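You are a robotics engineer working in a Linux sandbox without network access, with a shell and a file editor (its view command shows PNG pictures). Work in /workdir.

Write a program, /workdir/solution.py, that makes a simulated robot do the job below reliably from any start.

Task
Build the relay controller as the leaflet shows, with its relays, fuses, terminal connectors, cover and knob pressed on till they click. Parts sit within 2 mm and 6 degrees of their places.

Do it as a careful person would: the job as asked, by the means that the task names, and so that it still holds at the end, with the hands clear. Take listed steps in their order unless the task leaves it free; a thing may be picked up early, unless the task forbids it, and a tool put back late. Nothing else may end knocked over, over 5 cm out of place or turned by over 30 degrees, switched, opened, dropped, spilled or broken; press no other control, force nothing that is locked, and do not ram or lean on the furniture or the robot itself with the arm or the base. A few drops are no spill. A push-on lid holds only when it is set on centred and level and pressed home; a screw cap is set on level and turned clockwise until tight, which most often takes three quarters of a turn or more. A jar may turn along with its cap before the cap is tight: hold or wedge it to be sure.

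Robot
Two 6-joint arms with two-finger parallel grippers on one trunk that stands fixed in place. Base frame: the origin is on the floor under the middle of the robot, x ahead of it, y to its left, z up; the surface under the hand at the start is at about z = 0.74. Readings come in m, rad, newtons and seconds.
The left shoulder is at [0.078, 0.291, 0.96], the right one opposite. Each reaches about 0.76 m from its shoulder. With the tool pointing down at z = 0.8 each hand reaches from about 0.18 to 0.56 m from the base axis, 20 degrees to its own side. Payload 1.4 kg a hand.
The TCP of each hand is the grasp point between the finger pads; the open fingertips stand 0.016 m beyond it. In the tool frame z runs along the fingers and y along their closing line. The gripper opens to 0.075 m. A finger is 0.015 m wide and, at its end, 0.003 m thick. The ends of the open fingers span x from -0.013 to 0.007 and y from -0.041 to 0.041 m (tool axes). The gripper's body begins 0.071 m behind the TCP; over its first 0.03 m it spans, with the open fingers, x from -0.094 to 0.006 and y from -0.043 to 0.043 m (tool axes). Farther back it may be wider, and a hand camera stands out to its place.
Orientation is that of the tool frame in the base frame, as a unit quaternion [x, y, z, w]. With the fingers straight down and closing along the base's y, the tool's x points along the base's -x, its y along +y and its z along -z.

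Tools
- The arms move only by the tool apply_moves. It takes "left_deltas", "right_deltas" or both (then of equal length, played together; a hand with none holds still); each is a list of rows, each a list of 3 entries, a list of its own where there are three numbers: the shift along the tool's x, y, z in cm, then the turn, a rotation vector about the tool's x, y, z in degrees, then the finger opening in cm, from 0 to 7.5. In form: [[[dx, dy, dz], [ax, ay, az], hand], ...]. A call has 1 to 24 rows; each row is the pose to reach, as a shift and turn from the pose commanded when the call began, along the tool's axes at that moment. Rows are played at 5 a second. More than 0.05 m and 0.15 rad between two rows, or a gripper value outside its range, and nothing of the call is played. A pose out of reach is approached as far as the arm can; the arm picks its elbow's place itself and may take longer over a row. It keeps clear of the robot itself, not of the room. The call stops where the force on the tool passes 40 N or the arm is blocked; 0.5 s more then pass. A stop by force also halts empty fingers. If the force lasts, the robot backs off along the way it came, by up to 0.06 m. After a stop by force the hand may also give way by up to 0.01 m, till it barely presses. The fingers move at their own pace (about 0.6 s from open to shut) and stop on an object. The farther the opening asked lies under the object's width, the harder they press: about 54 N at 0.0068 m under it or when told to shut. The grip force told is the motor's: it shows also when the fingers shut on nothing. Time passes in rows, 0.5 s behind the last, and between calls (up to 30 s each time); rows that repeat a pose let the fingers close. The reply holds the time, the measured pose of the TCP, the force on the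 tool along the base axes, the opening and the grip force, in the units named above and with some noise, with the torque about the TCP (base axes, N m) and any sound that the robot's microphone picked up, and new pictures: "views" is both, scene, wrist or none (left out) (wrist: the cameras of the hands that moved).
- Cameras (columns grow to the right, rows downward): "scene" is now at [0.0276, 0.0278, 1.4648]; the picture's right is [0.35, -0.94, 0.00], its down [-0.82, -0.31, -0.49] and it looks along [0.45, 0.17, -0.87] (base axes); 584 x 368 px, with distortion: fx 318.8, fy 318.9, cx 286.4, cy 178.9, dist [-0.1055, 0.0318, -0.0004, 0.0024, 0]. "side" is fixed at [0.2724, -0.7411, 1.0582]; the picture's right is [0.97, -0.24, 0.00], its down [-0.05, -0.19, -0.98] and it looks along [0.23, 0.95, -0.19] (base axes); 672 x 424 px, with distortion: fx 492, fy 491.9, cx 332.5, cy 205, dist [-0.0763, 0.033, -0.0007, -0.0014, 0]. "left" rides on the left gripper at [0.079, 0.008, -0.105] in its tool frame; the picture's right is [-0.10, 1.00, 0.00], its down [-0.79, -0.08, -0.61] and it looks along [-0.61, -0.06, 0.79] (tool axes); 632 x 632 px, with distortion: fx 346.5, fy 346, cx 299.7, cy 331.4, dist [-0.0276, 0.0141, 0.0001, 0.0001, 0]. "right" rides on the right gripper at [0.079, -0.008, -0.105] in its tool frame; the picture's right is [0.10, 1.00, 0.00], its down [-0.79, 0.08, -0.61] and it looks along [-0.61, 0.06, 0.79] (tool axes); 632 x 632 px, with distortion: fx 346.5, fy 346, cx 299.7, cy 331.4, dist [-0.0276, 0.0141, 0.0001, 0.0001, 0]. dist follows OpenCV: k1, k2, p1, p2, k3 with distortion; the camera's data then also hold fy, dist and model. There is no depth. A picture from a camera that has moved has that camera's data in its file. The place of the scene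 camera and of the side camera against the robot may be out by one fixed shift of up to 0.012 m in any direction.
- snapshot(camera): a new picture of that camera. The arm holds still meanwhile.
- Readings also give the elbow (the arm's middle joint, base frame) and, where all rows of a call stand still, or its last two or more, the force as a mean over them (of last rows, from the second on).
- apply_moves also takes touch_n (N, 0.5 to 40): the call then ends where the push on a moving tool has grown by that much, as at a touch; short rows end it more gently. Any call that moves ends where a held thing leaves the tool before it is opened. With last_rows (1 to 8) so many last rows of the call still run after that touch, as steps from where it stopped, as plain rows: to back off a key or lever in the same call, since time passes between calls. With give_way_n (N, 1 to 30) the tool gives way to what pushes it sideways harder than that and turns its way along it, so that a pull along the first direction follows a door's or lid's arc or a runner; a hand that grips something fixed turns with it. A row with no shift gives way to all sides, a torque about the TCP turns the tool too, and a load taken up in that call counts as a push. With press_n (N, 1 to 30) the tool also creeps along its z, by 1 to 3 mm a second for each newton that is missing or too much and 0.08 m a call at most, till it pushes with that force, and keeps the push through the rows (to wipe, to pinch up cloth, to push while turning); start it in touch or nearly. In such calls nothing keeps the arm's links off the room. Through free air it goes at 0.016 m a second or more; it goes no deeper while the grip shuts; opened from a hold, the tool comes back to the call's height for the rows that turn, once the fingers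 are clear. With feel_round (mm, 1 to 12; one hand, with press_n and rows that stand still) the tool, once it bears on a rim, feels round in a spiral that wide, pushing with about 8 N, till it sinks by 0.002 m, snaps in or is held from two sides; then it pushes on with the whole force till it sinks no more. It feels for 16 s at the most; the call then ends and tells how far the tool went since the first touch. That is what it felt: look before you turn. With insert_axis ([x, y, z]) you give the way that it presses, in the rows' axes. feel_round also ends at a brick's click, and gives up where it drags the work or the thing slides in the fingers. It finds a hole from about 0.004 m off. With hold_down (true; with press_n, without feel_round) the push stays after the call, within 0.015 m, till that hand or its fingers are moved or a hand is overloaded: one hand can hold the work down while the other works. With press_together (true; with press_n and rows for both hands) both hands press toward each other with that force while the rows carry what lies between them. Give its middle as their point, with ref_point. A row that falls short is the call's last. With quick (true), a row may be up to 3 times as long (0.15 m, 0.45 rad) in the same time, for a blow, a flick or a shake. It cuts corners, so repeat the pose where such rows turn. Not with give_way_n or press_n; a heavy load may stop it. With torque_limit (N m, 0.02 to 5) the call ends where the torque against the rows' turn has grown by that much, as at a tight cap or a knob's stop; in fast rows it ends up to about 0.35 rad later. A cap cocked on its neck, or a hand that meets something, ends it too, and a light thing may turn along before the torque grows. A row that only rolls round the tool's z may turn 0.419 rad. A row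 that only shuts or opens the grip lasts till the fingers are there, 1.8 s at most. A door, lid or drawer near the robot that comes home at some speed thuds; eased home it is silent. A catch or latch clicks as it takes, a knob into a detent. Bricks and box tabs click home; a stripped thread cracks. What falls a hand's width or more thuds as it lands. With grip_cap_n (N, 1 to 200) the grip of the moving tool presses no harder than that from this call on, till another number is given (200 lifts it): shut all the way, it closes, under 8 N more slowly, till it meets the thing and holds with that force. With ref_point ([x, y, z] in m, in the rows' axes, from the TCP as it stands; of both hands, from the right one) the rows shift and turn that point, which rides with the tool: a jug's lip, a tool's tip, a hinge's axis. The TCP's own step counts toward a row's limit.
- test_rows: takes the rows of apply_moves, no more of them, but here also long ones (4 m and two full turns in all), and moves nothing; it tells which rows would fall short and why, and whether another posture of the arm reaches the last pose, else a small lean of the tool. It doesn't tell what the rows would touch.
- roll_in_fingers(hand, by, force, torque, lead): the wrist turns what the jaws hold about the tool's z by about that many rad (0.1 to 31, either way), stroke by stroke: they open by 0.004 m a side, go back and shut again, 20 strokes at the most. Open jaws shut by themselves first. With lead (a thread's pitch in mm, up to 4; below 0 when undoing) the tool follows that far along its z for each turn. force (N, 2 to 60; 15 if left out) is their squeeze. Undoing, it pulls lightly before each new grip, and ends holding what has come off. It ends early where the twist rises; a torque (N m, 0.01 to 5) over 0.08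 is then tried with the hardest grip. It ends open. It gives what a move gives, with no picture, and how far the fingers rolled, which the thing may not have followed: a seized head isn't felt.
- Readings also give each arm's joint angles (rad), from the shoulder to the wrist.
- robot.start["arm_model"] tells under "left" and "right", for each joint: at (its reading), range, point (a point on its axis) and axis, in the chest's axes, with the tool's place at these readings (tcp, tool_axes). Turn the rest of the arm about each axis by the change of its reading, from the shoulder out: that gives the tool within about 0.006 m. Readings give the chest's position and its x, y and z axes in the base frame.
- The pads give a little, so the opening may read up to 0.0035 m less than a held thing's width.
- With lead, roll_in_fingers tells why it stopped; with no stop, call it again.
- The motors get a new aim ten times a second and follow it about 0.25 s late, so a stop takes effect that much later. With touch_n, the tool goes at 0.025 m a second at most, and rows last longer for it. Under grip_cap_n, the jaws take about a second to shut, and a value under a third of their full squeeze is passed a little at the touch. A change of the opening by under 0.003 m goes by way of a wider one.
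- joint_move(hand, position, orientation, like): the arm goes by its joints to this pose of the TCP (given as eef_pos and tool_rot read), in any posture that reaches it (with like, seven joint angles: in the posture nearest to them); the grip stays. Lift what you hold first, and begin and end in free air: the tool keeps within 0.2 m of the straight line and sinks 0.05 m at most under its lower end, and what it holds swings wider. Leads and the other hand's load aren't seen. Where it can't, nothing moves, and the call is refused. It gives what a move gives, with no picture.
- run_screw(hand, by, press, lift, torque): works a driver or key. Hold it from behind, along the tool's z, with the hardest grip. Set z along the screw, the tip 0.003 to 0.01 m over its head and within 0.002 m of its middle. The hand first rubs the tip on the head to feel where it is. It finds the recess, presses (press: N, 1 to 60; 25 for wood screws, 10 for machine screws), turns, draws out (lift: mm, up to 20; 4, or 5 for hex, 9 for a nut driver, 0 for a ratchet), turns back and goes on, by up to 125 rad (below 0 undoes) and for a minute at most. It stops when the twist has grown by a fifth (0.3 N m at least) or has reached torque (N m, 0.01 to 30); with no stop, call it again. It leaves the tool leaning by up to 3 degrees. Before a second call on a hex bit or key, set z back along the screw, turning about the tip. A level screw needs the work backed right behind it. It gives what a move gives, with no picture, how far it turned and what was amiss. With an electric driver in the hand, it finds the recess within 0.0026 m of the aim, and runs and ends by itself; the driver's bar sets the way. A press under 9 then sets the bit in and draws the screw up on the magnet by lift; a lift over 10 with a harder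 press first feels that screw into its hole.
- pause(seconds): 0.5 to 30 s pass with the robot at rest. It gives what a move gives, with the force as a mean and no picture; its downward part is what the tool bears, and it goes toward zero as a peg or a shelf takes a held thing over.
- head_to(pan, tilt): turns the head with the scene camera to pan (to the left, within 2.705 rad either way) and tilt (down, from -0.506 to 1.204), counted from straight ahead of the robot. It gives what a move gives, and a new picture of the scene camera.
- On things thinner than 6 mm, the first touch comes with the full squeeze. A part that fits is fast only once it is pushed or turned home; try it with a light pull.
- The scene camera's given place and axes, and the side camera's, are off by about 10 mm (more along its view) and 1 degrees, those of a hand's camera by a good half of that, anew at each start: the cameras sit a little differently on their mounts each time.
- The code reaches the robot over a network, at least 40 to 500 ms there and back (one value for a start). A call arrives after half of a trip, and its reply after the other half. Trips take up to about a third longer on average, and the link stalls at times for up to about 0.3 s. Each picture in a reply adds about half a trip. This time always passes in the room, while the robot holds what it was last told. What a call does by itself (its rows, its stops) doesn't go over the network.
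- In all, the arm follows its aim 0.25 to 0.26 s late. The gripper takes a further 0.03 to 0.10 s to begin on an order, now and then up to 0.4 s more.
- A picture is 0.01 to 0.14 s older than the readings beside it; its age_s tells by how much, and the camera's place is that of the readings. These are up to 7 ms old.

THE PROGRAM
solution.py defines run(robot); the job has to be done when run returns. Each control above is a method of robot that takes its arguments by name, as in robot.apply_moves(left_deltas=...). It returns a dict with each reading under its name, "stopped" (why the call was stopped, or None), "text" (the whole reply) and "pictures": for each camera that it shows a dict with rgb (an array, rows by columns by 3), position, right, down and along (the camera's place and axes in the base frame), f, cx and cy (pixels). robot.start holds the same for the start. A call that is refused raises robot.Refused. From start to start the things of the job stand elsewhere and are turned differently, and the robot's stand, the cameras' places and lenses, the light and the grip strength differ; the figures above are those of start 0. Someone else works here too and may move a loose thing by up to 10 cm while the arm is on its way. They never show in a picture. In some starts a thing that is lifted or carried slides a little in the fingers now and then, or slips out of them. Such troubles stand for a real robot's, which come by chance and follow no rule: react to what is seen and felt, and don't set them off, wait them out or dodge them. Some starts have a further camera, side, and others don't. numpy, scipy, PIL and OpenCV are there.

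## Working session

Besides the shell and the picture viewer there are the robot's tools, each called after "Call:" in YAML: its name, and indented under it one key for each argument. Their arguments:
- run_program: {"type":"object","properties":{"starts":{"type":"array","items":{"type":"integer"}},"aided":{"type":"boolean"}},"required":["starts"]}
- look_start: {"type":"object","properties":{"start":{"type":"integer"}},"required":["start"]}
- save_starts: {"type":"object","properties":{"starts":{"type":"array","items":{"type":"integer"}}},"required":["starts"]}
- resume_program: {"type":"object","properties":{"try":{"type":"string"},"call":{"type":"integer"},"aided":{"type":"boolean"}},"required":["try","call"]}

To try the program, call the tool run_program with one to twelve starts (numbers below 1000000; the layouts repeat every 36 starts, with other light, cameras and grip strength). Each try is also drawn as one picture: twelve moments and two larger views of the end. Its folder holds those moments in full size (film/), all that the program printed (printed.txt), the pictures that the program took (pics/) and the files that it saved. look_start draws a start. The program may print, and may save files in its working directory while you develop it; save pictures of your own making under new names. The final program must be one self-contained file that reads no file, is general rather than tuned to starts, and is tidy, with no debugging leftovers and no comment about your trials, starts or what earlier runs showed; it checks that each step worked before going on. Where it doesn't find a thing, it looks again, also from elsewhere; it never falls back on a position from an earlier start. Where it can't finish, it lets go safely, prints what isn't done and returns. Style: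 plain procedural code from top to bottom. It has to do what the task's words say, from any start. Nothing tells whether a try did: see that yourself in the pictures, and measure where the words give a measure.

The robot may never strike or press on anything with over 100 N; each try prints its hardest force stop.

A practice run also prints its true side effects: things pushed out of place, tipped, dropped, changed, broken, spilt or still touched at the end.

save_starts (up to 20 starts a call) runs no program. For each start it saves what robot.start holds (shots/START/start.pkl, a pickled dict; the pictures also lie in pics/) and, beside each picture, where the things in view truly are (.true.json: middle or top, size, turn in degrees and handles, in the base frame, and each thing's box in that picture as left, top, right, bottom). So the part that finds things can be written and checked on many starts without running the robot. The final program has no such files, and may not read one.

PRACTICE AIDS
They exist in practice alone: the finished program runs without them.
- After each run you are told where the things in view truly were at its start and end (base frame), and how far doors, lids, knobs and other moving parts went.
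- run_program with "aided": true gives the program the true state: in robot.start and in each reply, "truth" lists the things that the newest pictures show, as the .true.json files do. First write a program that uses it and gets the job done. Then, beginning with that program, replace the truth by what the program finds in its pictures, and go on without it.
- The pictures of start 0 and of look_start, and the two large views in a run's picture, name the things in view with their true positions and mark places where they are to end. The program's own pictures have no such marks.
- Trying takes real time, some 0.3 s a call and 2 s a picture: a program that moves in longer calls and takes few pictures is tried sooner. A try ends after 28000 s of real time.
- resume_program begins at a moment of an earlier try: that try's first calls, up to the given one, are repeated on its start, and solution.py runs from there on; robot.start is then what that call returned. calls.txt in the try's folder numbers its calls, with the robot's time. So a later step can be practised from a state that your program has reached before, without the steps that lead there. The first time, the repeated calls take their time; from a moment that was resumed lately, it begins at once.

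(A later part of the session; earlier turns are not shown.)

Call:
run_program:
  starts: [299,300,301,302,303,304,305,306,307,308,309,310]

```text
start 299: the program ran to its end; ended at 1727 s after 823 calls; force stops 0; side effects: none; picture: runs/050_start299/film.png
truly, at the start (base frame, m): grey controller housing middle [0.435, 0.175, 0.751], turned 149.0 degrees; green controller board middle [0.284, 0.483, 0.768], turned 93.0 degrees; blue plug-in relay middle [0.305, 0.086, 0.747], turned -106.0 degrees; blue plug-in relay middle [0.343, -0.22, 0.756], turned 86.0 degrees; blue plug-in relay middle [0.28, 0.147, 0.756], turned -16.0 degrees; blue plug-in relay middle [0.599, 0.184, 0.756], turned 88.0 degrees; yellow blade fuse middle [0.232, 0.042, 0.744], turned -120.0 degrees; red blade fuse middle [0.401, -0.221, 0.744], turned 109.0 degrees; green terminal connector middle [0.271, 0.287, 0.752], turned 176.0 degrees; green terminal connector middle [0.213, -0.077, 0.752], turned 104.0 degrees; green terminal connector middle [0.256, -0.089, 0.752], turned -78.0 degrees; orange terminal connector middle [0.252, -0.028, 0.752], turned -174.0 degrees; grey terminal connector middle [0.612, -0.089, 0.752], turned 91.0 degrees; grey controller cover middle [0.454, 0.357, 0.758], turned -173.0 degrees; black knob middle [0.224, 0.343, 0.748], turned 89.0 degrees; white parts tray middle [0.38, -0.05, 0.746], turned -90.0 degrees
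truly, at the end (base frame, m): grey controller housing middle [0.44, 0.532, 0.751], turned 123.0 degrees; green controller board middle [0.44, 0.533, 0.777], turned 123.0 degrees; blue plug-in relay middle [0.464, 0.494, 0.768], turned 122.0 degrees; blue plug-in relay middle [0.441, 0.53, 0.768], turned 122.0 degrees; blue plug-in relay middle [0.475, 0.477, 0.768], turned 122.0 degrees; blue plug-in relay middle [0.453, 0.512, 0.768], turned 122.0 degrees; yellow blade fuse middle [0.429, 0.55, 0.767], turned -57.0 degrees; red blade fuse middle [0.42, 0.564, 0.767], turned -57.0 degrees; green terminal connector middle [0.499, 0.516, 0.764], turned 123.0 degrees; green terminal connector middle [0.474, 0.555, 0.764], turned 122.0 degrees; green terminal connector middle [0.45, 0.593, 0.764], turned 123.0 degrees; orange terminal connector middle [0.43, 0.472, 0.764], turned 122.0 degrees; grey terminal connector middle [0.389, 0.536, 0.764], turned 122.0 degrees; grey controller cover middle [0.44, 0.532, 0.775], turned 123.0 degrees; black knob middle [0.406, 0.586, 0.802], turned -176.0 degrees
fitted: board
fitted: relay
fitted: relay
fitted: relay
fitted: relay
fitted: yellow fuse
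fitted: red fuse
fitted: green connector
fitted: green connector
fitted: green connector
fitted: grey connector
fitted: orange connector
fitted: cover
fitted: knob

start 300: the program ran to its end; ended at 1691 s after 903 calls; force stops 0; side effects: none; picture: runs/050_start300/film.png
truly, at the start (base frame, m): grey controller housing middle [0.507, 0.117, 0.751], turned -70.0 degrees; green controller board middle [0.563, 0.384, 0.768], turned -171.0 degrees; blue plug-in relay middle [0.546, -0.099, 0.756], turned -48.0 degrees; blue plug-in relay middle [0.462, -0.301, 0.754], turned 5.0 degrees; blue plug-in relay middle [0.263, -0.22, 0.747], turned -174.0 degrees; blue plug-in relay middle [0.219, -0.263, 0.756], turned -67.0 degrees; yellow blade fuse middle [0.558, -0.032, 0.744], turned 50.0 degrees; red blade fuse middle [0.385, 0.18, 0.744], turned -75.0 degrees; green terminal connector middle [0.5, -0.031, 0.752], turned -128.0 degrees; green terminal connector middle [0.318, 0.028, 0.752], turned 105.0 degrees; green terminal connector middle [0.26, 0.12, 0.752], turned -65.0 degrees; orange terminal connector middle [0.297, -0.019, 0.752], turned -44.0 degrees; grey terminal connector middle [0.218, -0.104, 0.752], turned -32.0 degrees; grey controller cover middle [0.395, 0.447, 0.758], turned -105.0 degrees; black knob middle [0.315, 0.212, 0.748], turned 106.0 degrees; white parts tray middle [0.38, -0.15, 0.746], turned -90.0 degrees
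truly, at the end (base frame, m): grey controller housing middle [0.402, 0.14, 0.751], turned 64.0 degrees; green controller board middle [0.402, 0.14, 0.777], turned 64.0 degrees; blue plug-in relay middle [0.391, 0.118, 0.768], turned 63.0 degrees; blue plug-in relay middle [0.401, 0.137, 0.768], turned 64.0 degrees; blue plug-in relay middle [0.373, 0.08, 0.768], turned 64.0 degrees; blue plug-in relay middle [0.382, 0.099, 0.768], turned 63.0 degrees; yellow blade fuse middle [0.411, 0.158, 0.766], turned -116.0 degrees; red blade fuse middle [0.418, 0.173, 0.766], turned -116.0 degrees; green terminal connector middle [0.459, 0.163, 0.764], turned 64.0 degrees; green terminal connector middle [0.439, 0.122, 0.764], turned 64.0 degrees; green terminal connector middle [0.418, 0.081, 0.764], turned 64.0 degrees; orange terminal connector middle [0.345, 0.117, 0.764], turned 64.0 degrees; grey terminal connector middle [0.378, 0.185, 0.764], turned 64.0 degrees; grey controller cover middle [0.402, 0.14, 0.775], turned 64.0 degrees; black knob middle [0.43, 0.196, 0.802], turned 127.0 degrees
fitted: board
fitted: relay
fitted: relay
fitted: relay
fitted: relay
fitted: yellow fuse
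fitted: red fuse
fitted: green connector
fitted: green connector
fitted: green connector
fitted: grey connector
fitted: orange connector
fitted: cover
fitted: knob

start 301: the program ran to its end; ended at 1638 s after 749 calls; force stops 0; side effects: none; picture: runs/050_start301/film.png
truly, at the start (base frame, m): grey controller housing middle [0.525, 0.1, 0.751], turned -156.0 degrees; green controller board middle [0.313, 0.2, 0.768], turned -119.0 degrees; blue plug-in relay middle [0.375, 0.049, 0.756], turned -163.0 degrees; blue plug-in relay middle [0.321, -0.333, 0.756], turned 170.0 degrees; blue plug-in relay middle [0.526, -0.349, 0.756], turned -36.0 degrees; blue plug-in relay middle [0.331, 0.003, 0.756], turned 75.0 degrees; yellow blade fuse middle [0.55, -0.098, 0.744], turned -94.0 degrees; red blade fuse middle [0.564, -0.237, 0.744], turned -34.0 degrees; green terminal connector middle [0.336, 0.078, 0.752], turned 94.0 degrees; green terminal connector middle [0.587, -0.05, 0.752], turned 8.0 degrees; green terminal connector middle [0.299, -0.09, 0.752], turned -168.0 degrees; orange terminal connector middle [0.282, -0.171, 0.752], turned -107.0 degrees; grey terminal connector middle [0.655, -0.135, 0.752], turned 12.0 degrees; grey controller cover middle [0.5, 0.271, 0.758], turned -16.0 degrees; black knob middle [0.346, 0.409, 0.748], turned 122.0 degrees; white parts tray middle [0.43, -0.15, 0.746], turned -90.0 degrees
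truly, at the end (base frame, m): grey controller housing middle [0.367, 0.537, 0.751], turned 129.0 degrees; green controller board middle [0.367, 0.537, 0.777], turned 129.0 degrees; blue plug-in relay middle [0.395, 0.502, 0.768], turned 129.0 degrees; blue plug-in relay middle [0.382, 0.518, 0.768], turned 129.0 degrees; blue plug-in relay middle [0.369, 0.535, 0.768], turned 129.0 degrees; blue plug-in relay middle [0.408, 0.486, 0.768], turned 129.0 degrees; yellow blade fuse middle [0.355, 0.553, 0.766], turned -51.0 degrees; red blade fuse middle [0.344, 0.566, 0.766], turned -51.0 degrees; green terminal connector middle [0.428, 0.527, 0.764], turned 128.0 degrees; green terminal connector middle [0.371, 0.599, 0.764], turned 128.0 degrees; green terminal connector middle [0.399, 0.563, 0.764], turned 129.0 degrees; orange terminal connector middle [0.364, 0.476, 0.764], turned 129.0 degrees; grey terminal connector middle [0.317, 0.535, 0.764], turned 128.0 degrees; grey controller cover middle [0.367, 0.537, 0.775], turned 129.0 degrees; black knob middle [0.328, 0.586, 0.802], turned -173.0 degrees
fitted: board
fitted: relay
fitted: relay
fitted: relay
fitted: relay
fitted: yellow fuse
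fitted: red fuse
fitted: green connector
fitted: green connector
fitted: green connector
fitted: grey connector
fitted: orange connector
fitted: cover
fitted: knob

start 302: the program ran to its end; ended at 460 s after 216 calls; force stops 0; side effects: none; picture: runs/050_start302/film.png
truly, at the start (base frame, m): grey controller housing middle [0.496, 0.161, 0.751], turned 172.0 degrees; green controller board middle [0.297, 0.361, 0.768], turned -83.0 degrees; blue plug-in relay middle [0.248, -0.202, 0.756], turned 139.0 degrees; blue plug-in relay middle [0.538, -0.091, 0.756], turned -178.0 degrees; blue plug-in relay middle [0.438, 0.037, 0.756], turned 175.0 degrees; blue plug-in relay middle [0.232, 0.188, 0.756], turned -165.0 degrees; yellow blade fuse middle [0.511, 0.027, 0.744], turned -69.0 degrees; red blade fuse middle [0.406, -0.314, 0.744], turned -65.0 degrees; green terminal connector middle [0.232, 0.13, 0.752], turned 108.0 degrees; green terminal connector middle [0.364, 0.167, 0.752], turned -166.0 degrees; green terminal connector middle [0.326, -0.223, 0.752], turned 13.0 degrees; orange terminal connector middle [0.511, -0.17, 0.752], turned 147.0 degrees; grey terminal connector middle [0.586, -0.17, 0.752], turned -24.0 degrees; grey controller cover middle [0.511, 0.363, 0.758], turned 29.0 degrees; black knob middle [0.329, 0.124, 0.748], turned -10.0 degrees; white parts tray middle [0.38, -0.1, 0.746], turned -90.0 degrees
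truly, at the end (base frame, m): grey controller housing middle [0.323, 0.585, 0.751], turned 138.0 degrees; green controller board middle [0.278, 0.455, 0.777], turned 69.0 degrees; blue plug-in relay middle [0.248, -0.202, 0.756], turned 139.0 degrees; blue plug-in relay middle [0.538, -0.091, 0.756], turned -178.0 degrees; blue plug-in relay middle [0.438, 0.037, 0.756], turned 175.0 degrees; blue plug-in relay middle [0.232, 0.188, 0.756], turned -165.0 degrees; yellow blade fuse middle [0.511, 0.027, 0.744], turned -69.0 degrees; red blade fuse middle [0.406, -0.314, 0.744], turned -65.0 degrees; green terminal connector middle [0.232, 0.13, 0.752], turned 108.0 degrees; green terminal connector middle [0.364, 0.167, 0.752], turned -166.0 degrees; green terminal connector middle [0.326, -0.223, 0.752], turned 13.0 degrees; orange terminal connector middle [0.511, -0.17, 0.752], turned 147.0 degrees; grey terminal connector middle [0.586, -0.17, 0.752], turned -24.0 degrees; grey controller cover middle [0.511, 0.363, 0.758], turned 29.0 degrees; black knob middle [0.329, 0.124, 0.748], turned -10.0 degrees
stopped because the board could not be fitted; not fitted: board, relay, relay, relay, relay, yellow fuse, red fuse, green connector, green connector, green connector, grey connector, orange connector, cover, knob

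start 303: the program ran to its end; ended at 1604 s after 807 calls; force stops 0; side effects: none; picture: runs/050_start303/film.png
truly, at the start (base frame, m): grey controller housing middle [0.595, 0.227, 0.751], turned 15.0 degrees; green controller board middle [0.358, 0.489, 0.768], turned 81.0 degrees; blue plug-in relay middle [0.494, -0.261, 0.756], turned 113.0 degrees; blue plug-in relay middle [0.33, -0.236, 0.756], turned -136.0 degrees; blue plug-in relay middle [0.353, -0.007, 0.756], turned 172.0 degrees; blue plug-in relay middle [0.46, 0.194, 0.756], turned 96.0 degrees; yellow blade fuse middle [0.453, 0.251, 0.744], turned 36.0 degrees; red blade fuse middle [0.641, 0.018, 0.744], turned -26.0 degrees; green terminal connector middle [0.335, -0.124, 0.752], turned -102.0 degrees; green terminal connector middle [0.462, 0.073, 0.752], turned 111.0 degrees; green terminal connector middle [0.599, -0.155, 0.752], turned -90.0 degrees; orange terminal connector middle [0.374, 0.076, 0.752], turned 141.0 degrees; grey terminal connector middle [0.419, 0.15, 0.752], turned 32.0 degrees; grey controller cover middle [0.582, 0.542, 0.758], turned 58.0 degrees; black knob middle [0.501, 0.354, 0.748], turned 171.0 degrees; white parts tray middle [0.48, -0.1, 0.746], turned -90.0 degrees
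truly, at the end (base frame, m): grey controller housing middle [0.384, 0.464, 0.751], turned 117.0 degrees; green controller board middle [0.384, 0.464, 0.777], turned 117.0 degrees; blue plug-in relay middle [0.385, 0.461, 0.768], turned 117.0 degrees; blue plug-in relay middle [0.394, 0.443, 0.768], turned 117.0 degrees; blue plug-in relay middle [0.404, 0.424, 0.768], turned 117.0 degrees; blue plug-in relay middle [0.414, 0.405, 0.768], turned 117.0 degrees; yellow blade fuse middle [0.374, 0.482, 0.766], turned -63.0 degrees; red blade fuse middle [0.367, 0.497, 0.767], turned -63.0 degrees; green terminal connector middle [0.42, 0.483, 0.764], turned 117.0 degrees; green terminal connector middle [0.441, 0.442, 0.764], turned 116.0 degrees; green terminal connector middle [0.399, 0.524, 0.764], turned 116.0 degrees; orange terminal connector middle [0.368, 0.405, 0.764], turned 117.0 degrees; grey terminal connector middle [0.334, 0.472, 0.764], turned 117.0 degrees; grey controller cover middle [0.384, 0.464, 0.775], turned 117.0 degrees; black knob middle [0.355, 0.52, 0.802], turned -117.0 degrees
fitted: board
fitted: relay
fitted: relay
fitted: relay
fitted: relay
fitted: yellow fuse
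fitted: red fuse
fitted: green connector
fitted: green connector
fitted: green connector
fitted: grey connector
fitted: orange connector
fitted: cover
fitted: knob

start 304: the program ran to its end; ended at 1809 s after 927 calls; force stops 0; side effects: none; picture: runs/050_start304/film.png
truly, at the start (base frame, m): grey controller housing middle [0.344, 0.184, 0.751], turned -151.0 degrees; green controller board middle [0.386, 0.446, 0.768], turned 129.0 degrees; blue plug-in relay middle [0.306, -0.038, 0.756], turned 73.0 degrees; blue plug-in relay middle [0.51, 0.108, 0.756], turned 15.0 degrees; blue plug-in relay middle [0.639, -0.018, 0.756], turned -75.0 degrees; blue plug-in relay middle [0.364, -0.168, 0.754], turned 160.0 degrees; yellow blade fuse middle [0.494, 0.228, 0.744], turned -137.0 degrees; red blade fuse middle [0.411, -0.201, 0.744], turned -167.0 degrees; green terminal connector middle [0.339, -0.208, 0.752], turned 151.0 degrees; green terminal connector middle [0.615, 0.239, 0.752], turned -171.0 degrees; green terminal connector middle [0.307, 0.032, 0.752], turned -172.0 degrees; orange terminal connector middle [0.496, 0.149, 0.752], turned -143.0 degrees; grey terminal connector middle [0.547, 0.192, 0.752], turned -76.0 degrees; grey controller cover middle [0.598, 0.403, 0.758], turned 73.0 degrees; black knob middle [0.615, 0.175, 0.748], turned 48.0 degrees; white parts tray middle [0.444, -0.037, 0.746], turned -97.0 degrees
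truly, at the end (base frame, m): grey controller housing middle [0.347, 0.638, 0.751], turned 155.0 degrees; green controller board middle [0.347, 0.638, 0.777], turned 155.0 degrees; blue plug-in relay middle [0.407, 0.609, 0.768], turned 155.0 degrees; blue plug-in relay middle [0.388, 0.618, 0.768], turned 154.0 degrees; blue plug-in relay middle [0.35, 0.637, 0.768], turned 154.0 degrees; blue plug-in relay middle [0.369, 0.628, 0.768], turned 155.0 degrees; yellow blade fuse middle [0.33, 0.646, 0.766], turned -25.0 degrees; red blade fuse middle [0.314, 0.654, 0.766], turned -25.0 degrees; green terminal connector middle [0.323, 0.694, 0.764], turned 155.0 degrees; green terminal connector middle [0.365, 0.675, 0.764], turned 155.0 degrees; green terminal connector middle [0.407, 0.655, 0.764], turned 155.0 degrees; orange terminal connector middle [0.372, 0.581, 0.764], turned 155.0 degrees; grey terminal connector middle [0.303, 0.613, 0.764], turned 155.0 degrees; grey controller cover middle [0.347, 0.638, 0.775], turned 155.0 degrees; black knob middle [0.291, 0.665, 0.802], turned -116.0 degrees
fitted: board
fitted: relay
fitted: relay
fitted: relay
fitted: relay
fitted: yellow fuse
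fitted: red fuse
fitted: green connector
fitted: green connector
fitted: green connector
fitted: grey connector
fitted: orange connector
fitted: cover
fitted: knob

start 305: the program ran to its end; ended at 2284 s after 1010 calls; force stops 0; side effects: none; picture: runs/050_start305/film.png
truly, at the start (base frame, m): grey controller housing middle [0.53, 0.078, 0.751], turned -90.0 degrees; green controller board middle [0.384, 0.205, 0.768], turned -74.0 degrees; blue plug-in relay middle [0.326, -0.256, 0.756], turned 35.0 degrees; blue plug-in relay middle [0.654, 0.069, 0.756], turned 83.0 degrees; blue plug-in relay middle [0.648, -0.152, 0.756], turned -154.0 degrees; blue plug-in relay middle [0.653, -0.01, 0.756], turned -130.0 degrees; yellow blade fuse middle [0.436, -0.41, 0.744], turned 117.0 degrees; red blade fuse middle [0.638, -0.269, 0.744], turned -111.0 degrees; green terminal connector middle [0.392, 0.084, 0.752], turned -9.0 degrees; green terminal connector middle [0.339, -0.161, 0.752], turned -35.0 degrees; green terminal connector middle [0.626, -0.367, 0.752], turned -37.0 degrees; orange terminal connector middle [0.58, -0.064, 0.752], turned 6.0 degrees; grey terminal connector middle [0.443, -0.037, 0.752], turned 114.0 degrees; grey controller cover middle [0.498, 0.386, 0.758], turned 153.0 degrees; black knob middle [0.364, 0.337, 0.748], turned -178.0 degrees; white parts tray middle [0.48, -0.2, 0.746], turned -90.0 degrees
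truly, at the end (base frame, m): grey controller housing middle [0.43, 0.558, 0.751], turned 141.0 degrees; green controller board middle [0.43, 0.558, 0.777], turned 141.0 degrees; blue plug-in relay middle [0.481, 0.517, 0.768], turned 141.0 degrees; blue plug-in relay middle [0.465, 0.53, 0.768], turned 141.0 degrees; blue plug-in relay middle [0.432, 0.556, 0.768], turned 141.0 degrees; blue plug-in relay middle [0.448, 0.543, 0.768], turned 141.0 degrees; yellow blade fuse middle [0.414, 0.571, 0.766], turned -39.0 degrees; red blade fuse middle [0.401, 0.582, 0.766], turned -39.0 degrees; green terminal connector middle [0.491, 0.561, 0.764], turned 141.0 degrees; green terminal connector middle [0.455, 0.59, 0.764], turned 141.0 degrees; green terminal connector middle [0.419, 0.619, 0.764], turned 142.0 degrees; orange terminal connector middle [0.44, 0.497, 0.764], turned 141.0 degrees; grey terminal connector middle [0.381, 0.545, 0.764], turned 141.0 degrees; grey controller cover middle [0.43, 0.558, 0.775], turned 141.0 degrees; black knob middle [0.381, 0.598, 0.802], turned -21.0 degrees
fitted: board
fitted: relay
fitted: relay
fitted: relay
fitted: relay
fitted: yellow fuse
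fitted: red fuse
fitted: green connector
fitted: green connector
fitted: green connector
fitted: grey connector
fitted: orange connector
fitted: cover
fitted: knob

start 306: the program ran to its end; ended at 1689 s after 826 calls; force stops 0; side effects: none; picture: runs/050_start306/film.png
truly, at the start (base frame, m): grey controller housing middle [0.372, 0.255, 0.751], turned 85.0 degrees; green controller board middle [0.361, 0.501, 0.768], turned -49.0 degrees; blue plug-in relay middle [0.508, 0.261, 0.756], turned -27.0 degrees; blue plug-in relay middle [0.479, -0.217, 0.756], turned 114.0 degrees; blue plug-in relay middle [0.385, 0.098, 0.756], turned 131.0 degrees; blue plug-in relay middle [0.553, 0.037, 0.756], turned -172.0 degrees; yellow blade fuse middle [0.299, 0.106, 0.744], turned -50.0 degrees; red blade fuse middle [0.389, -0.201, 0.744], turned 179.0 degrees; green terminal connector middle [0.481, 0.217, 0.752], turned -160.0 degrees; green terminal connector middle [0.31, 0.047, 0.752], turned 164.0 degrees; green terminal connector middle [0.594, 0.052, 0.752], turned -51.0 degrees; orange terminal connector middle [0.555, -0.072, 0.747], turned 57.0 degrees; grey terminal connector middle [0.321, -0.21, 0.752], turned -102.0 degrees; grey controller cover middle [0.549, 0.425, 0.758], turned 55.0 degrees; black knob middle [0.575, 0.122, 0.748], turned 107.0 degrees; white parts tray middle [0.43, -0.05, 0.746], turned -90.0 degrees
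truly, at the end (base frame, m): grey controller housing middle [0.404, 0.293, 0.751], turned -90.0 degrees; green controller board middle [0.404, 0.293, 0.777], turned -90.0 degrees; blue plug-in relay middle [0.404, 0.338, 0.768], turned -90.0 degrees; blue plug-in relay middle [0.404, 0.296, 0.768], turned -90.0 degrees; blue plug-in relay middle [0.404, 0.359, 0.768], turned -90.0 degrees; blue plug-in relay middle [0.404, 0.317, 0.768], turned -90.0 degrees; yellow blade fuse middle [0.404, 0.273, 0.766], turned 90.0 degrees; red blade fuse middle [0.404, 0.256, 0.766], turned 90.0 degrees; green terminal connector middle [0.363, 0.293, 0.764], turned -90.0 degrees; green terminal connector middle [0.363, 0.339, 0.764], turned -90.0 degrees; green terminal connector middle [0.363, 0.247, 0.764], turned -90.0 degrees; orange terminal connector middle [0.445, 0.339, 0.764], turned -91.0 degrees; grey terminal connector middle [0.445, 0.263, 0.764], turned -90.0 degrees; grey controller cover middle [0.404, 0.293, 0.775], turned -90.0 degrees; black knob middle [0.404, 0.23, 0.802], turned -25.0 degrees
fitted: board
fitted: relay
fitted: relay
fitted: relay
fitted: relay
fitted: yellow fuse
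fitted: red fuse
fitted: green connector
fitted: green connector
fitted: green connector
fitted: grey connector
fitted: orange connector
fitted: cover
fitted: knob

start 307: the program ran to its end; ended at 1607 s after 885 calls; force stops 0; side effects: none; picture: runs/050_start307/film.png
truly, at the start (base frame, m): grey controller housing middle [0.57, 0.17, 0.751], turned -90.0 degrees; green controller board middle [0.53, 0.505, 0.768], turned -91.0 degrees; blue plug-in relay middle [0.624, -0.23, 0.756], turned 153.0 degrees; blue plug-in relay middle [0.359, -0.004, 0.756], turned -178.0 degrees; blue plug-in relay middle [0.685, 0.125, 0.756], turned 58.0 degrees; blue plug-in relay middle [0.666, 0.077, 0.756], turned 103.0 degrees; yellow blade fuse middle [0.405, 0.248, 0.744], turned -46.0 degrees; red blade fuse middle [0.38, 0.08, 0.744], turned -132.0 degrees; green terminal connector middle [0.487, 0.236, 0.752], turned -79.0 degrees; green terminal connector middle [0.488, -0.247, 0.752], turned -63.0 degrees; green terminal connector middle [0.706, 0.028, 0.752], turned -70.0 degrees; orange terminal connector middle [0.691, -0.123, 0.752], turned 147.0 degrees; grey terminal connector middle [0.448, 0.081, 0.752], turned -144.0 degrees; grey controller cover middle [0.694, 0.367, 0.758], turned 73.0 degrees; black knob middle [0.462, 0.176, 0.748], turned 141.0 degrees; white parts tray middle [0.53, -0.1, 0.746], turned -90.0 degrees
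truly, at the end (base frame, m): grey controller housing middle [0.441, 0.327, 0.751], turned 111.0 degrees; green controller board middle [0.441, 0.327, 0.777], turned 111.0 degrees; blue plug-in relay middle [0.442, 0.324, 0.768], turned 110.0 degrees; blue plug-in relay middle [0.464, 0.265, 0.768], turned 111.0 degrees; blue plug-in relay middle [0.457, 0.285, 0.768], turned 110.0 degrees; blue plug-in relay middle [0.449, 0.305, 0.768], turned 110.0 degrees; yellow blade fuse middle [0.434, 0.346, 0.766], turned -69.0 degrees; red blade fuse middle [0.427, 0.362, 0.766], turned -69.0 degrees; green terminal connector middle [0.495, 0.298, 0.764], turned 110.0 degrees; green terminal connector middle [0.479, 0.342, 0.764], turned 111.0 degrees; green terminal connector middle [0.463, 0.385, 0.764], turned 111.0 degrees; orange terminal connector middle [0.419, 0.269, 0.764], turned 111.0 degrees; grey terminal connector middle [0.392, 0.341, 0.764], turned 110.0 degrees; grey controller cover middle [0.441, 0.327, 0.775], turned 111.0 degrees; black knob middle [0.418, 0.386, 0.802], turned 174.0 degrees
fitted: board
fitted: relay
fitted: relay
fitted: relay
fitted: relay
fitted: yellow fuse
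fitted: red fuse
fitted: green connector
fitted: green connector
fitted: green connector
fitted: grey connector
fitted: orange connector
fitted: cover
fitted: knob

start 308: the program ran to its end; ended at 608 s after 280 calls; force stops 0; side effects: none; picture: runs/050_start308/film.png
truly, at the start (base frame, m): grey controller housing middle [0.607, 0.329, 0.751], turned 124.0 degrees; green controller board middle [0.397, 0.441, 0.768], turned -111.0 degrees; blue plug-in relay middle [0.683, -0.051, 0.756], turned -59.0 degrees; blue plug-in relay middle [0.44, 0.164, 0.756], turned -109.0 degrees; blue plug-in relay middle [0.564, 0.182, 0.756], turned 113.0 degrees; blue plug-in relay middle [0.369, 0.014, 0.756], turned 135.0 degrees; yellow blade fuse middle [0.476, -0.265, 0.744], turned -161.0 degrees; red blade fuse middle [0.335, -0.037, 0.744], turned 41.0 degrees; green terminal connector middle [0.392, 0.23, 0.752], turned -169.0 degrees; green terminal connector middle [0.465, 0.29, 0.752], turned -74.0 degrees; green terminal connector middle [0.33, 0.217, 0.752], turned -38.0 degrees; orange terminal connector middle [0.643, 0.035, 0.752], turned 171.0 degrees; grey terminal connector middle [0.473, 0.094, 0.752], turned 137.0 degrees; grey controller cover middle [0.709, 0.525, 0.758], turned -171.0 degrees; black knob middle [0.387, 0.188, 0.748], turned 114.0 degrees; white parts tray middle [0.48, -0.05, 0.746], turned -90.0 degrees
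truly, at the end (base frame, m): grey controller housing middle [0.604, 0.328, 0.751], turned 124.0 degrees; green controller board middle [0.604, 0.328, 0.777], turned 124.0 degrees; blue plug-in relay middle [0.683, -0.051, 0.756], turned -59.0 degrees; blue plug-in relay middle [0.44, 0.164, 0.756], turned -109.0 degrees; blue plug-in relay middle [0.564, 0.182, 0.756], turned 113.0 degrees; blue plug-in relay middle [0.369, 0.014, 0.756], turned 135.0 degrees; yellow blade fuse middle [0.476, -0.265, 0.744], turned -161.0 degrees; red blade fuse middle [0.403, 0.295, 0.744], turned 60.0 degrees; green terminal connector middle [0.392, 0.23, 0.752], turned -169.0 degrees; green terminal connector middle [0.465, 0.29, 0.752], turned -74.0 degrees; green terminal connector middle [0.33, 0.217, 0.752], turned -38.0 degrees; orange terminal connector middle [0.643, 0.035, 0.752], turned 171.0 degrees; grey terminal connector middle [0.359, 0.263, 0.752], turned 150.0 degrees; grey controller cover middle [0.709, 0.525, 0.758], turned -171.0 degrees; black knob middle [0.345, 0.335, 0.748], turned -67.0 degrees
fitted: board
stopped because the relay could not be fitted; not fitted: relay, relay, relay, relay, yellow fuse, red fuse, green connector, green connector, green connector, grey connector, orange connector, cover, knob

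start 309: the program ran to its end; ended at 1828 s after 844 calls; force stops 0; side effects: none; picture: runs/050_start309/film.png
truly, at the start (base frame, m): grey controller housing middle [0.565, 0.118, 0.751], turned 53.0 degrees; green controller board middle [0.418, 0.536, 0.768], turned -134.0 degrees; blue plug-in relay middle [0.339, -0.33, 0.756], turned 71.0 degrees; blue plug-in relay middle [0.395, 0.18, 0.756], turned 52.0 degrees; blue plug-in relay middle [0.57, -0.019, 0.756], turned 101.0 degrees; blue plug-in relay middle [0.434, -0.021, 0.756], turned -97.0 degrees; yellow blade fuse middle [0.67, -0.131, 0.744], turned 132.0 degrees; red blade fuse middle [0.378, 0.031, 0.744], turned -60.0 degrees; green terminal connector middle [0.644, -0.019, 0.752], turned 83.0 degrees; green terminal connector middle [0.331, 0.039, 0.752], turned 92.0 degrees; green terminal connector middle [0.349, -0.262, 0.752], turned -127.0 degrees; orange terminal connector middle [0.444, 0.086, 0.752], turned -102.0 degrees; grey terminal connector middle [0.34, -0.08, 0.752], turned -22.0 degrees; grey controller cover middle [0.574, 0.296, 0.758], turned 14.0 degrees; black knob middle [0.398, 0.225, 0.748], turned -48.0 degrees; white parts tray middle [0.48, -0.15, 0.746], turned -90.0 degrees
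truly, at the end (base frame, m): grey controller housing middle [0.393, 0.321, 0.751], turned -87.0 degrees; green controller board middle [0.393, 0.321, 0.777], turned -87.0 degrees; blue plug-in relay middle [0.393, 0.324, 0.768], turned -87.0 degrees; blue plug-in relay middle [0.389, 0.387, 0.768], turned -87.0 degrees; blue plug-in relay middle [0.392, 0.345, 0.768], turned -87.0 degrees; blue plug-in relay middle [0.391, 0.366, 0.768], turned -87.0 degrees; yellow blade fuse middle [0.394, 0.301, 0.766], turned 93.0 degrees; red blade fuse middle [0.395, 0.284, 0.766], turned 93.0 degrees; green terminal connector middle [0.355, 0.272, 0.764], turned -86.0 degrees; green terminal connector middle [0.35, 0.364, 0.764], turned -87.0 degrees; green terminal connector middle [0.352, 0.318, 0.764], turned -87.0 degrees; orange terminal connector middle [0.431, 0.369, 0.764], turned -87.0 degrees; grey terminal connector middle [0.436, 0.293, 0.764], turned -87.0 degrees; grey controller cover middle [0.393, 0.321, 0.775], turned -87.0 degrees; black knob middle [0.397, 0.258, 0.802], turned -106.0 degrees
fitted: board
fitted: relay
fitted: relay
fitted: relay
fitted: relay
fitted: yellow fuse
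fitted: red fuse
fitted: green connector
fitted: green connector
fitted: green connector
fitted: grey connector
fitted: orange connector
fitted: cover
fitted: knob

start 310: the program ran to its end; ended at 1583 s after 777 calls; force stops 0; side effects: none; picture: runs/050_start310/film.png
truly, at the start (base frame, m): grey controller housing middle [0.468, 0.167, 0.751], turned -45.0 degrees; green controller board middle [0.336, 0.439, 0.768], turned 168.0 degrees; blue plug-in relay middle [0.291, 0.25, 0.756], turned 153.0 degrees; blue plug-in relay middle [0.28, -0.114, 0.756], turned -165.0 degrees; blue plug-in relay middle [0.27, 0.11, 0.756], turned 76.0 degrees; blue plug-in relay middle [0.625, 0.151, 0.756], turned 27.0 degrees; yellow blade fuse middle [0.591, -0.04, 0.744], turned -8.0 degrees; red blade fuse middle [0.313, -0.006, 0.744], turned -36.0 degrees; green terminal connector middle [0.308, 0.162, 0.752], turned 47.0 degrees; green terminal connector middle [0.313, -0.241, 0.752], turned -66.0 degrees; green terminal connector middle [0.656, -0.086, 0.752], turned 153.0 degrees; orange terminal connector middle [0.335, 0.112, 0.752], turned 145.0 degrees; grey terminal connector middle [0.469, -0.247, 0.752], turned 89.0 degrees; grey controller cover middle [0.539, 0.406, 0.758], turned -146.0 degrees; black knob middle [0.657, 0.268, 0.748], turned -149.0 degrees; white parts tray middle [0.421, -0.095, 0.746], turned -90.0 degrees
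truly, at the end (base frame, m): grey controller housing middle [0.451, 0.23, 0.751], turned -101.0 degrees; green controller board middle [0.451, 0.23, 0.777], turned -101.0 degrees; blue plug-in relay middle [0.463, 0.294, 0.768], turned -101.0 degrees; blue plug-in relay middle [0.456, 0.253, 0.768], turned -101.0 degrees; blue plug-in relay middle [0.46, 0.274, 0.768], turned -101.0 degrees; blue plug-in relay middle [0.452, 0.233, 0.768], turned -101.0 degrees; yellow blade fuse middle [0.447, 0.21, 0.766], turned 79.0 degrees; red blade fuse middle [0.444, 0.194, 0.766], turned 79.0 degrees; green terminal connector middle [0.419, 0.283, 0.764], turned -100.0 degrees; green terminal connector middle [0.411, 0.238, 0.764], turned -100.0 degrees; green terminal connector middle [0.402, 0.192, 0.764], turned -101.0 degrees; orange terminal connector middle [0.5, 0.268, 0.764], turned -102.0 degrees; grey terminal connector middle [0.486, 0.193, 0.764], turned -101.0 degrees; grey controller cover middle [0.451, 0.23, 0.775], turned -101.0 degrees; black knob middle [0.44, 0.168, 0.802], turned 124.0 degrees
fitted: board
fitted: relay
fitted: relay
fitted: relay
fitted: relay
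fitted: yellow fuse
fitted: red fuse
fitted: green connector
fitted: green connector
fitted: green connector
fitted: grey connector
fitted: orange connector
fitted: cover
fitted: knob
```

```bash
cd /workdir; grep -v "apply_moves$\|snapshot$" runs/050_start302/calls.txt | head -20; ls runs/050_start302 runs/050_start302/film | head -30
```

```text
5 11.9 s head_to
41 100.7 s head_to
runs/050_start302:
calls.txt
film
film.png
pics
printed.txt
solution.py

runs/050_start302/film:
00_0s.png
01_22s.png
02_56s.png
03_72s.png
04_101s.png
05_129s.png
06_163s.png
07_205s.png
08_258s.png
09_309s.png
10_385s.png
11_460s.png
```

View /workdir/runs/050_start302/film.png

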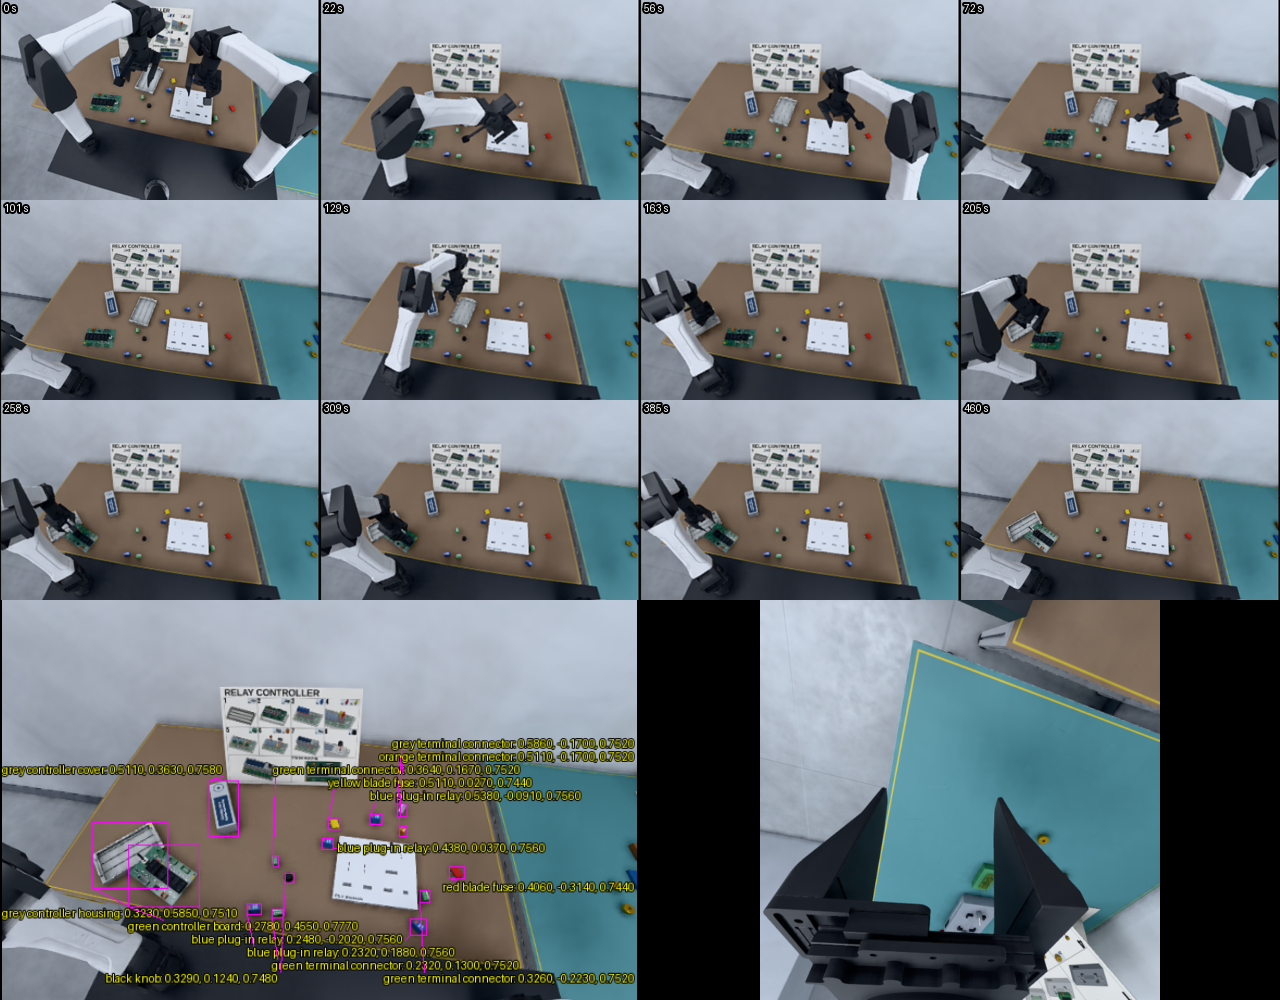

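View /workdir/runs/050_start308/film.png

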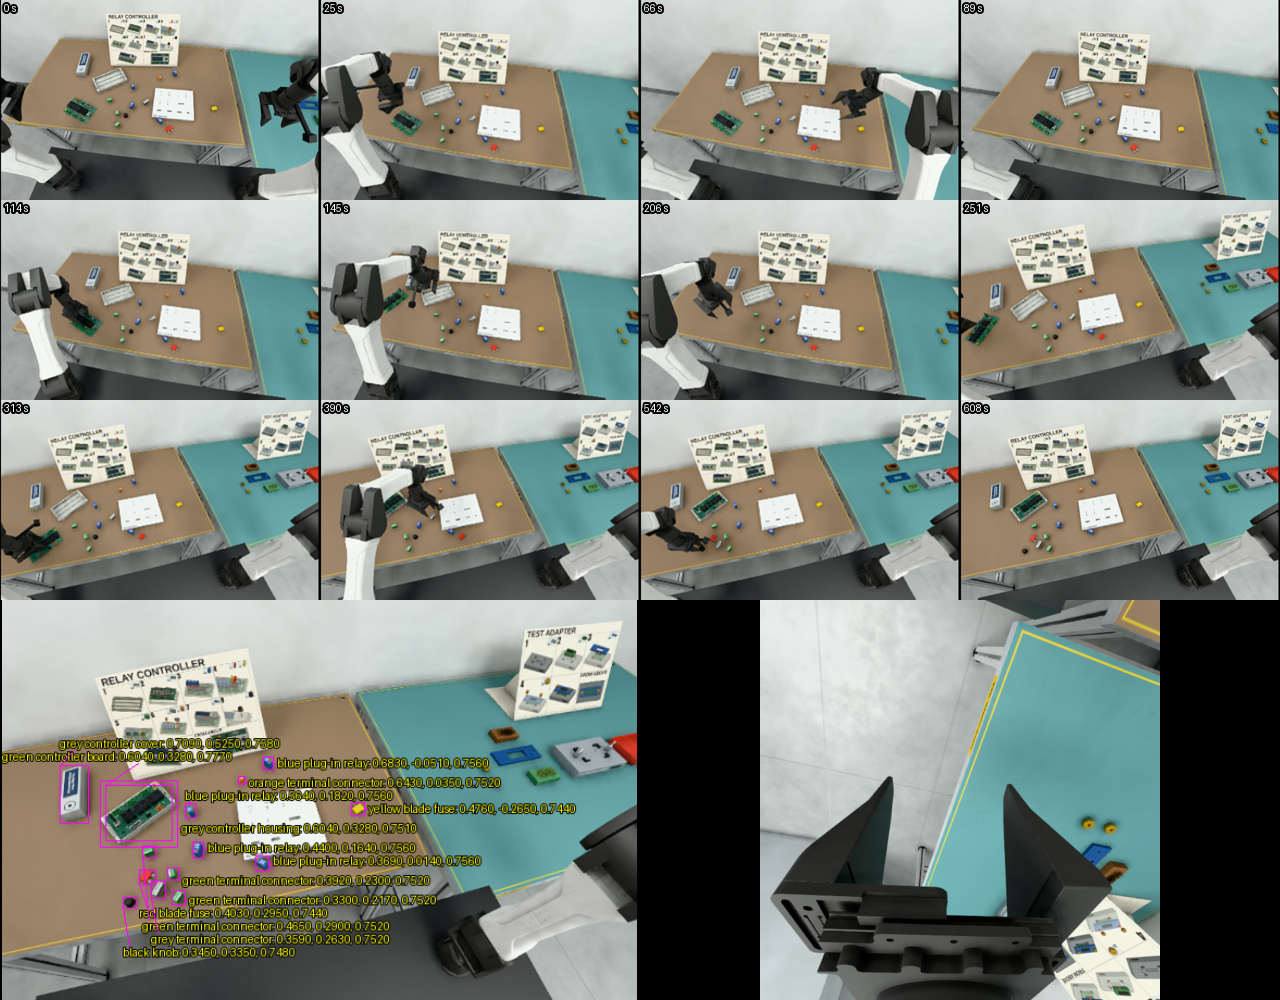

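```bash
cd /workdir && ls && wc -l src/*.py
```

```text
Gt.pkl
build.sh
dev
devsol.py
fallback_040.py
fallback_049.py
ffit.pkl
final_050.py
lay_a.png
lay_b.png
pics
runs
shots
solution.py
src
src_036
src_039
src_044
src_048
src_049
start0
state_a.pkl
state_b.pkl
state_c.pkl
state_d.pkl
state_e.pkl
state_f.pkl
state_g.pkl
state_h.pkl
state_i.pkl
state_j.pkl
stiff.pkl
tools
v.png
v2.png
v3.png
   141 src/a_base.py
   139 src/b_shapes.py
   279 src/c_vision.py
   188 src/d_motion.py
    81 src/e_calib.py
   100 src/f_parts.py
    69 src/g_room.py
   166 src/h_plan.py
    25 src/i_unit.py
   220 src/j_world.py
   434 src/k_hands.py
   268 src/l_fit.py
  2110 total
```

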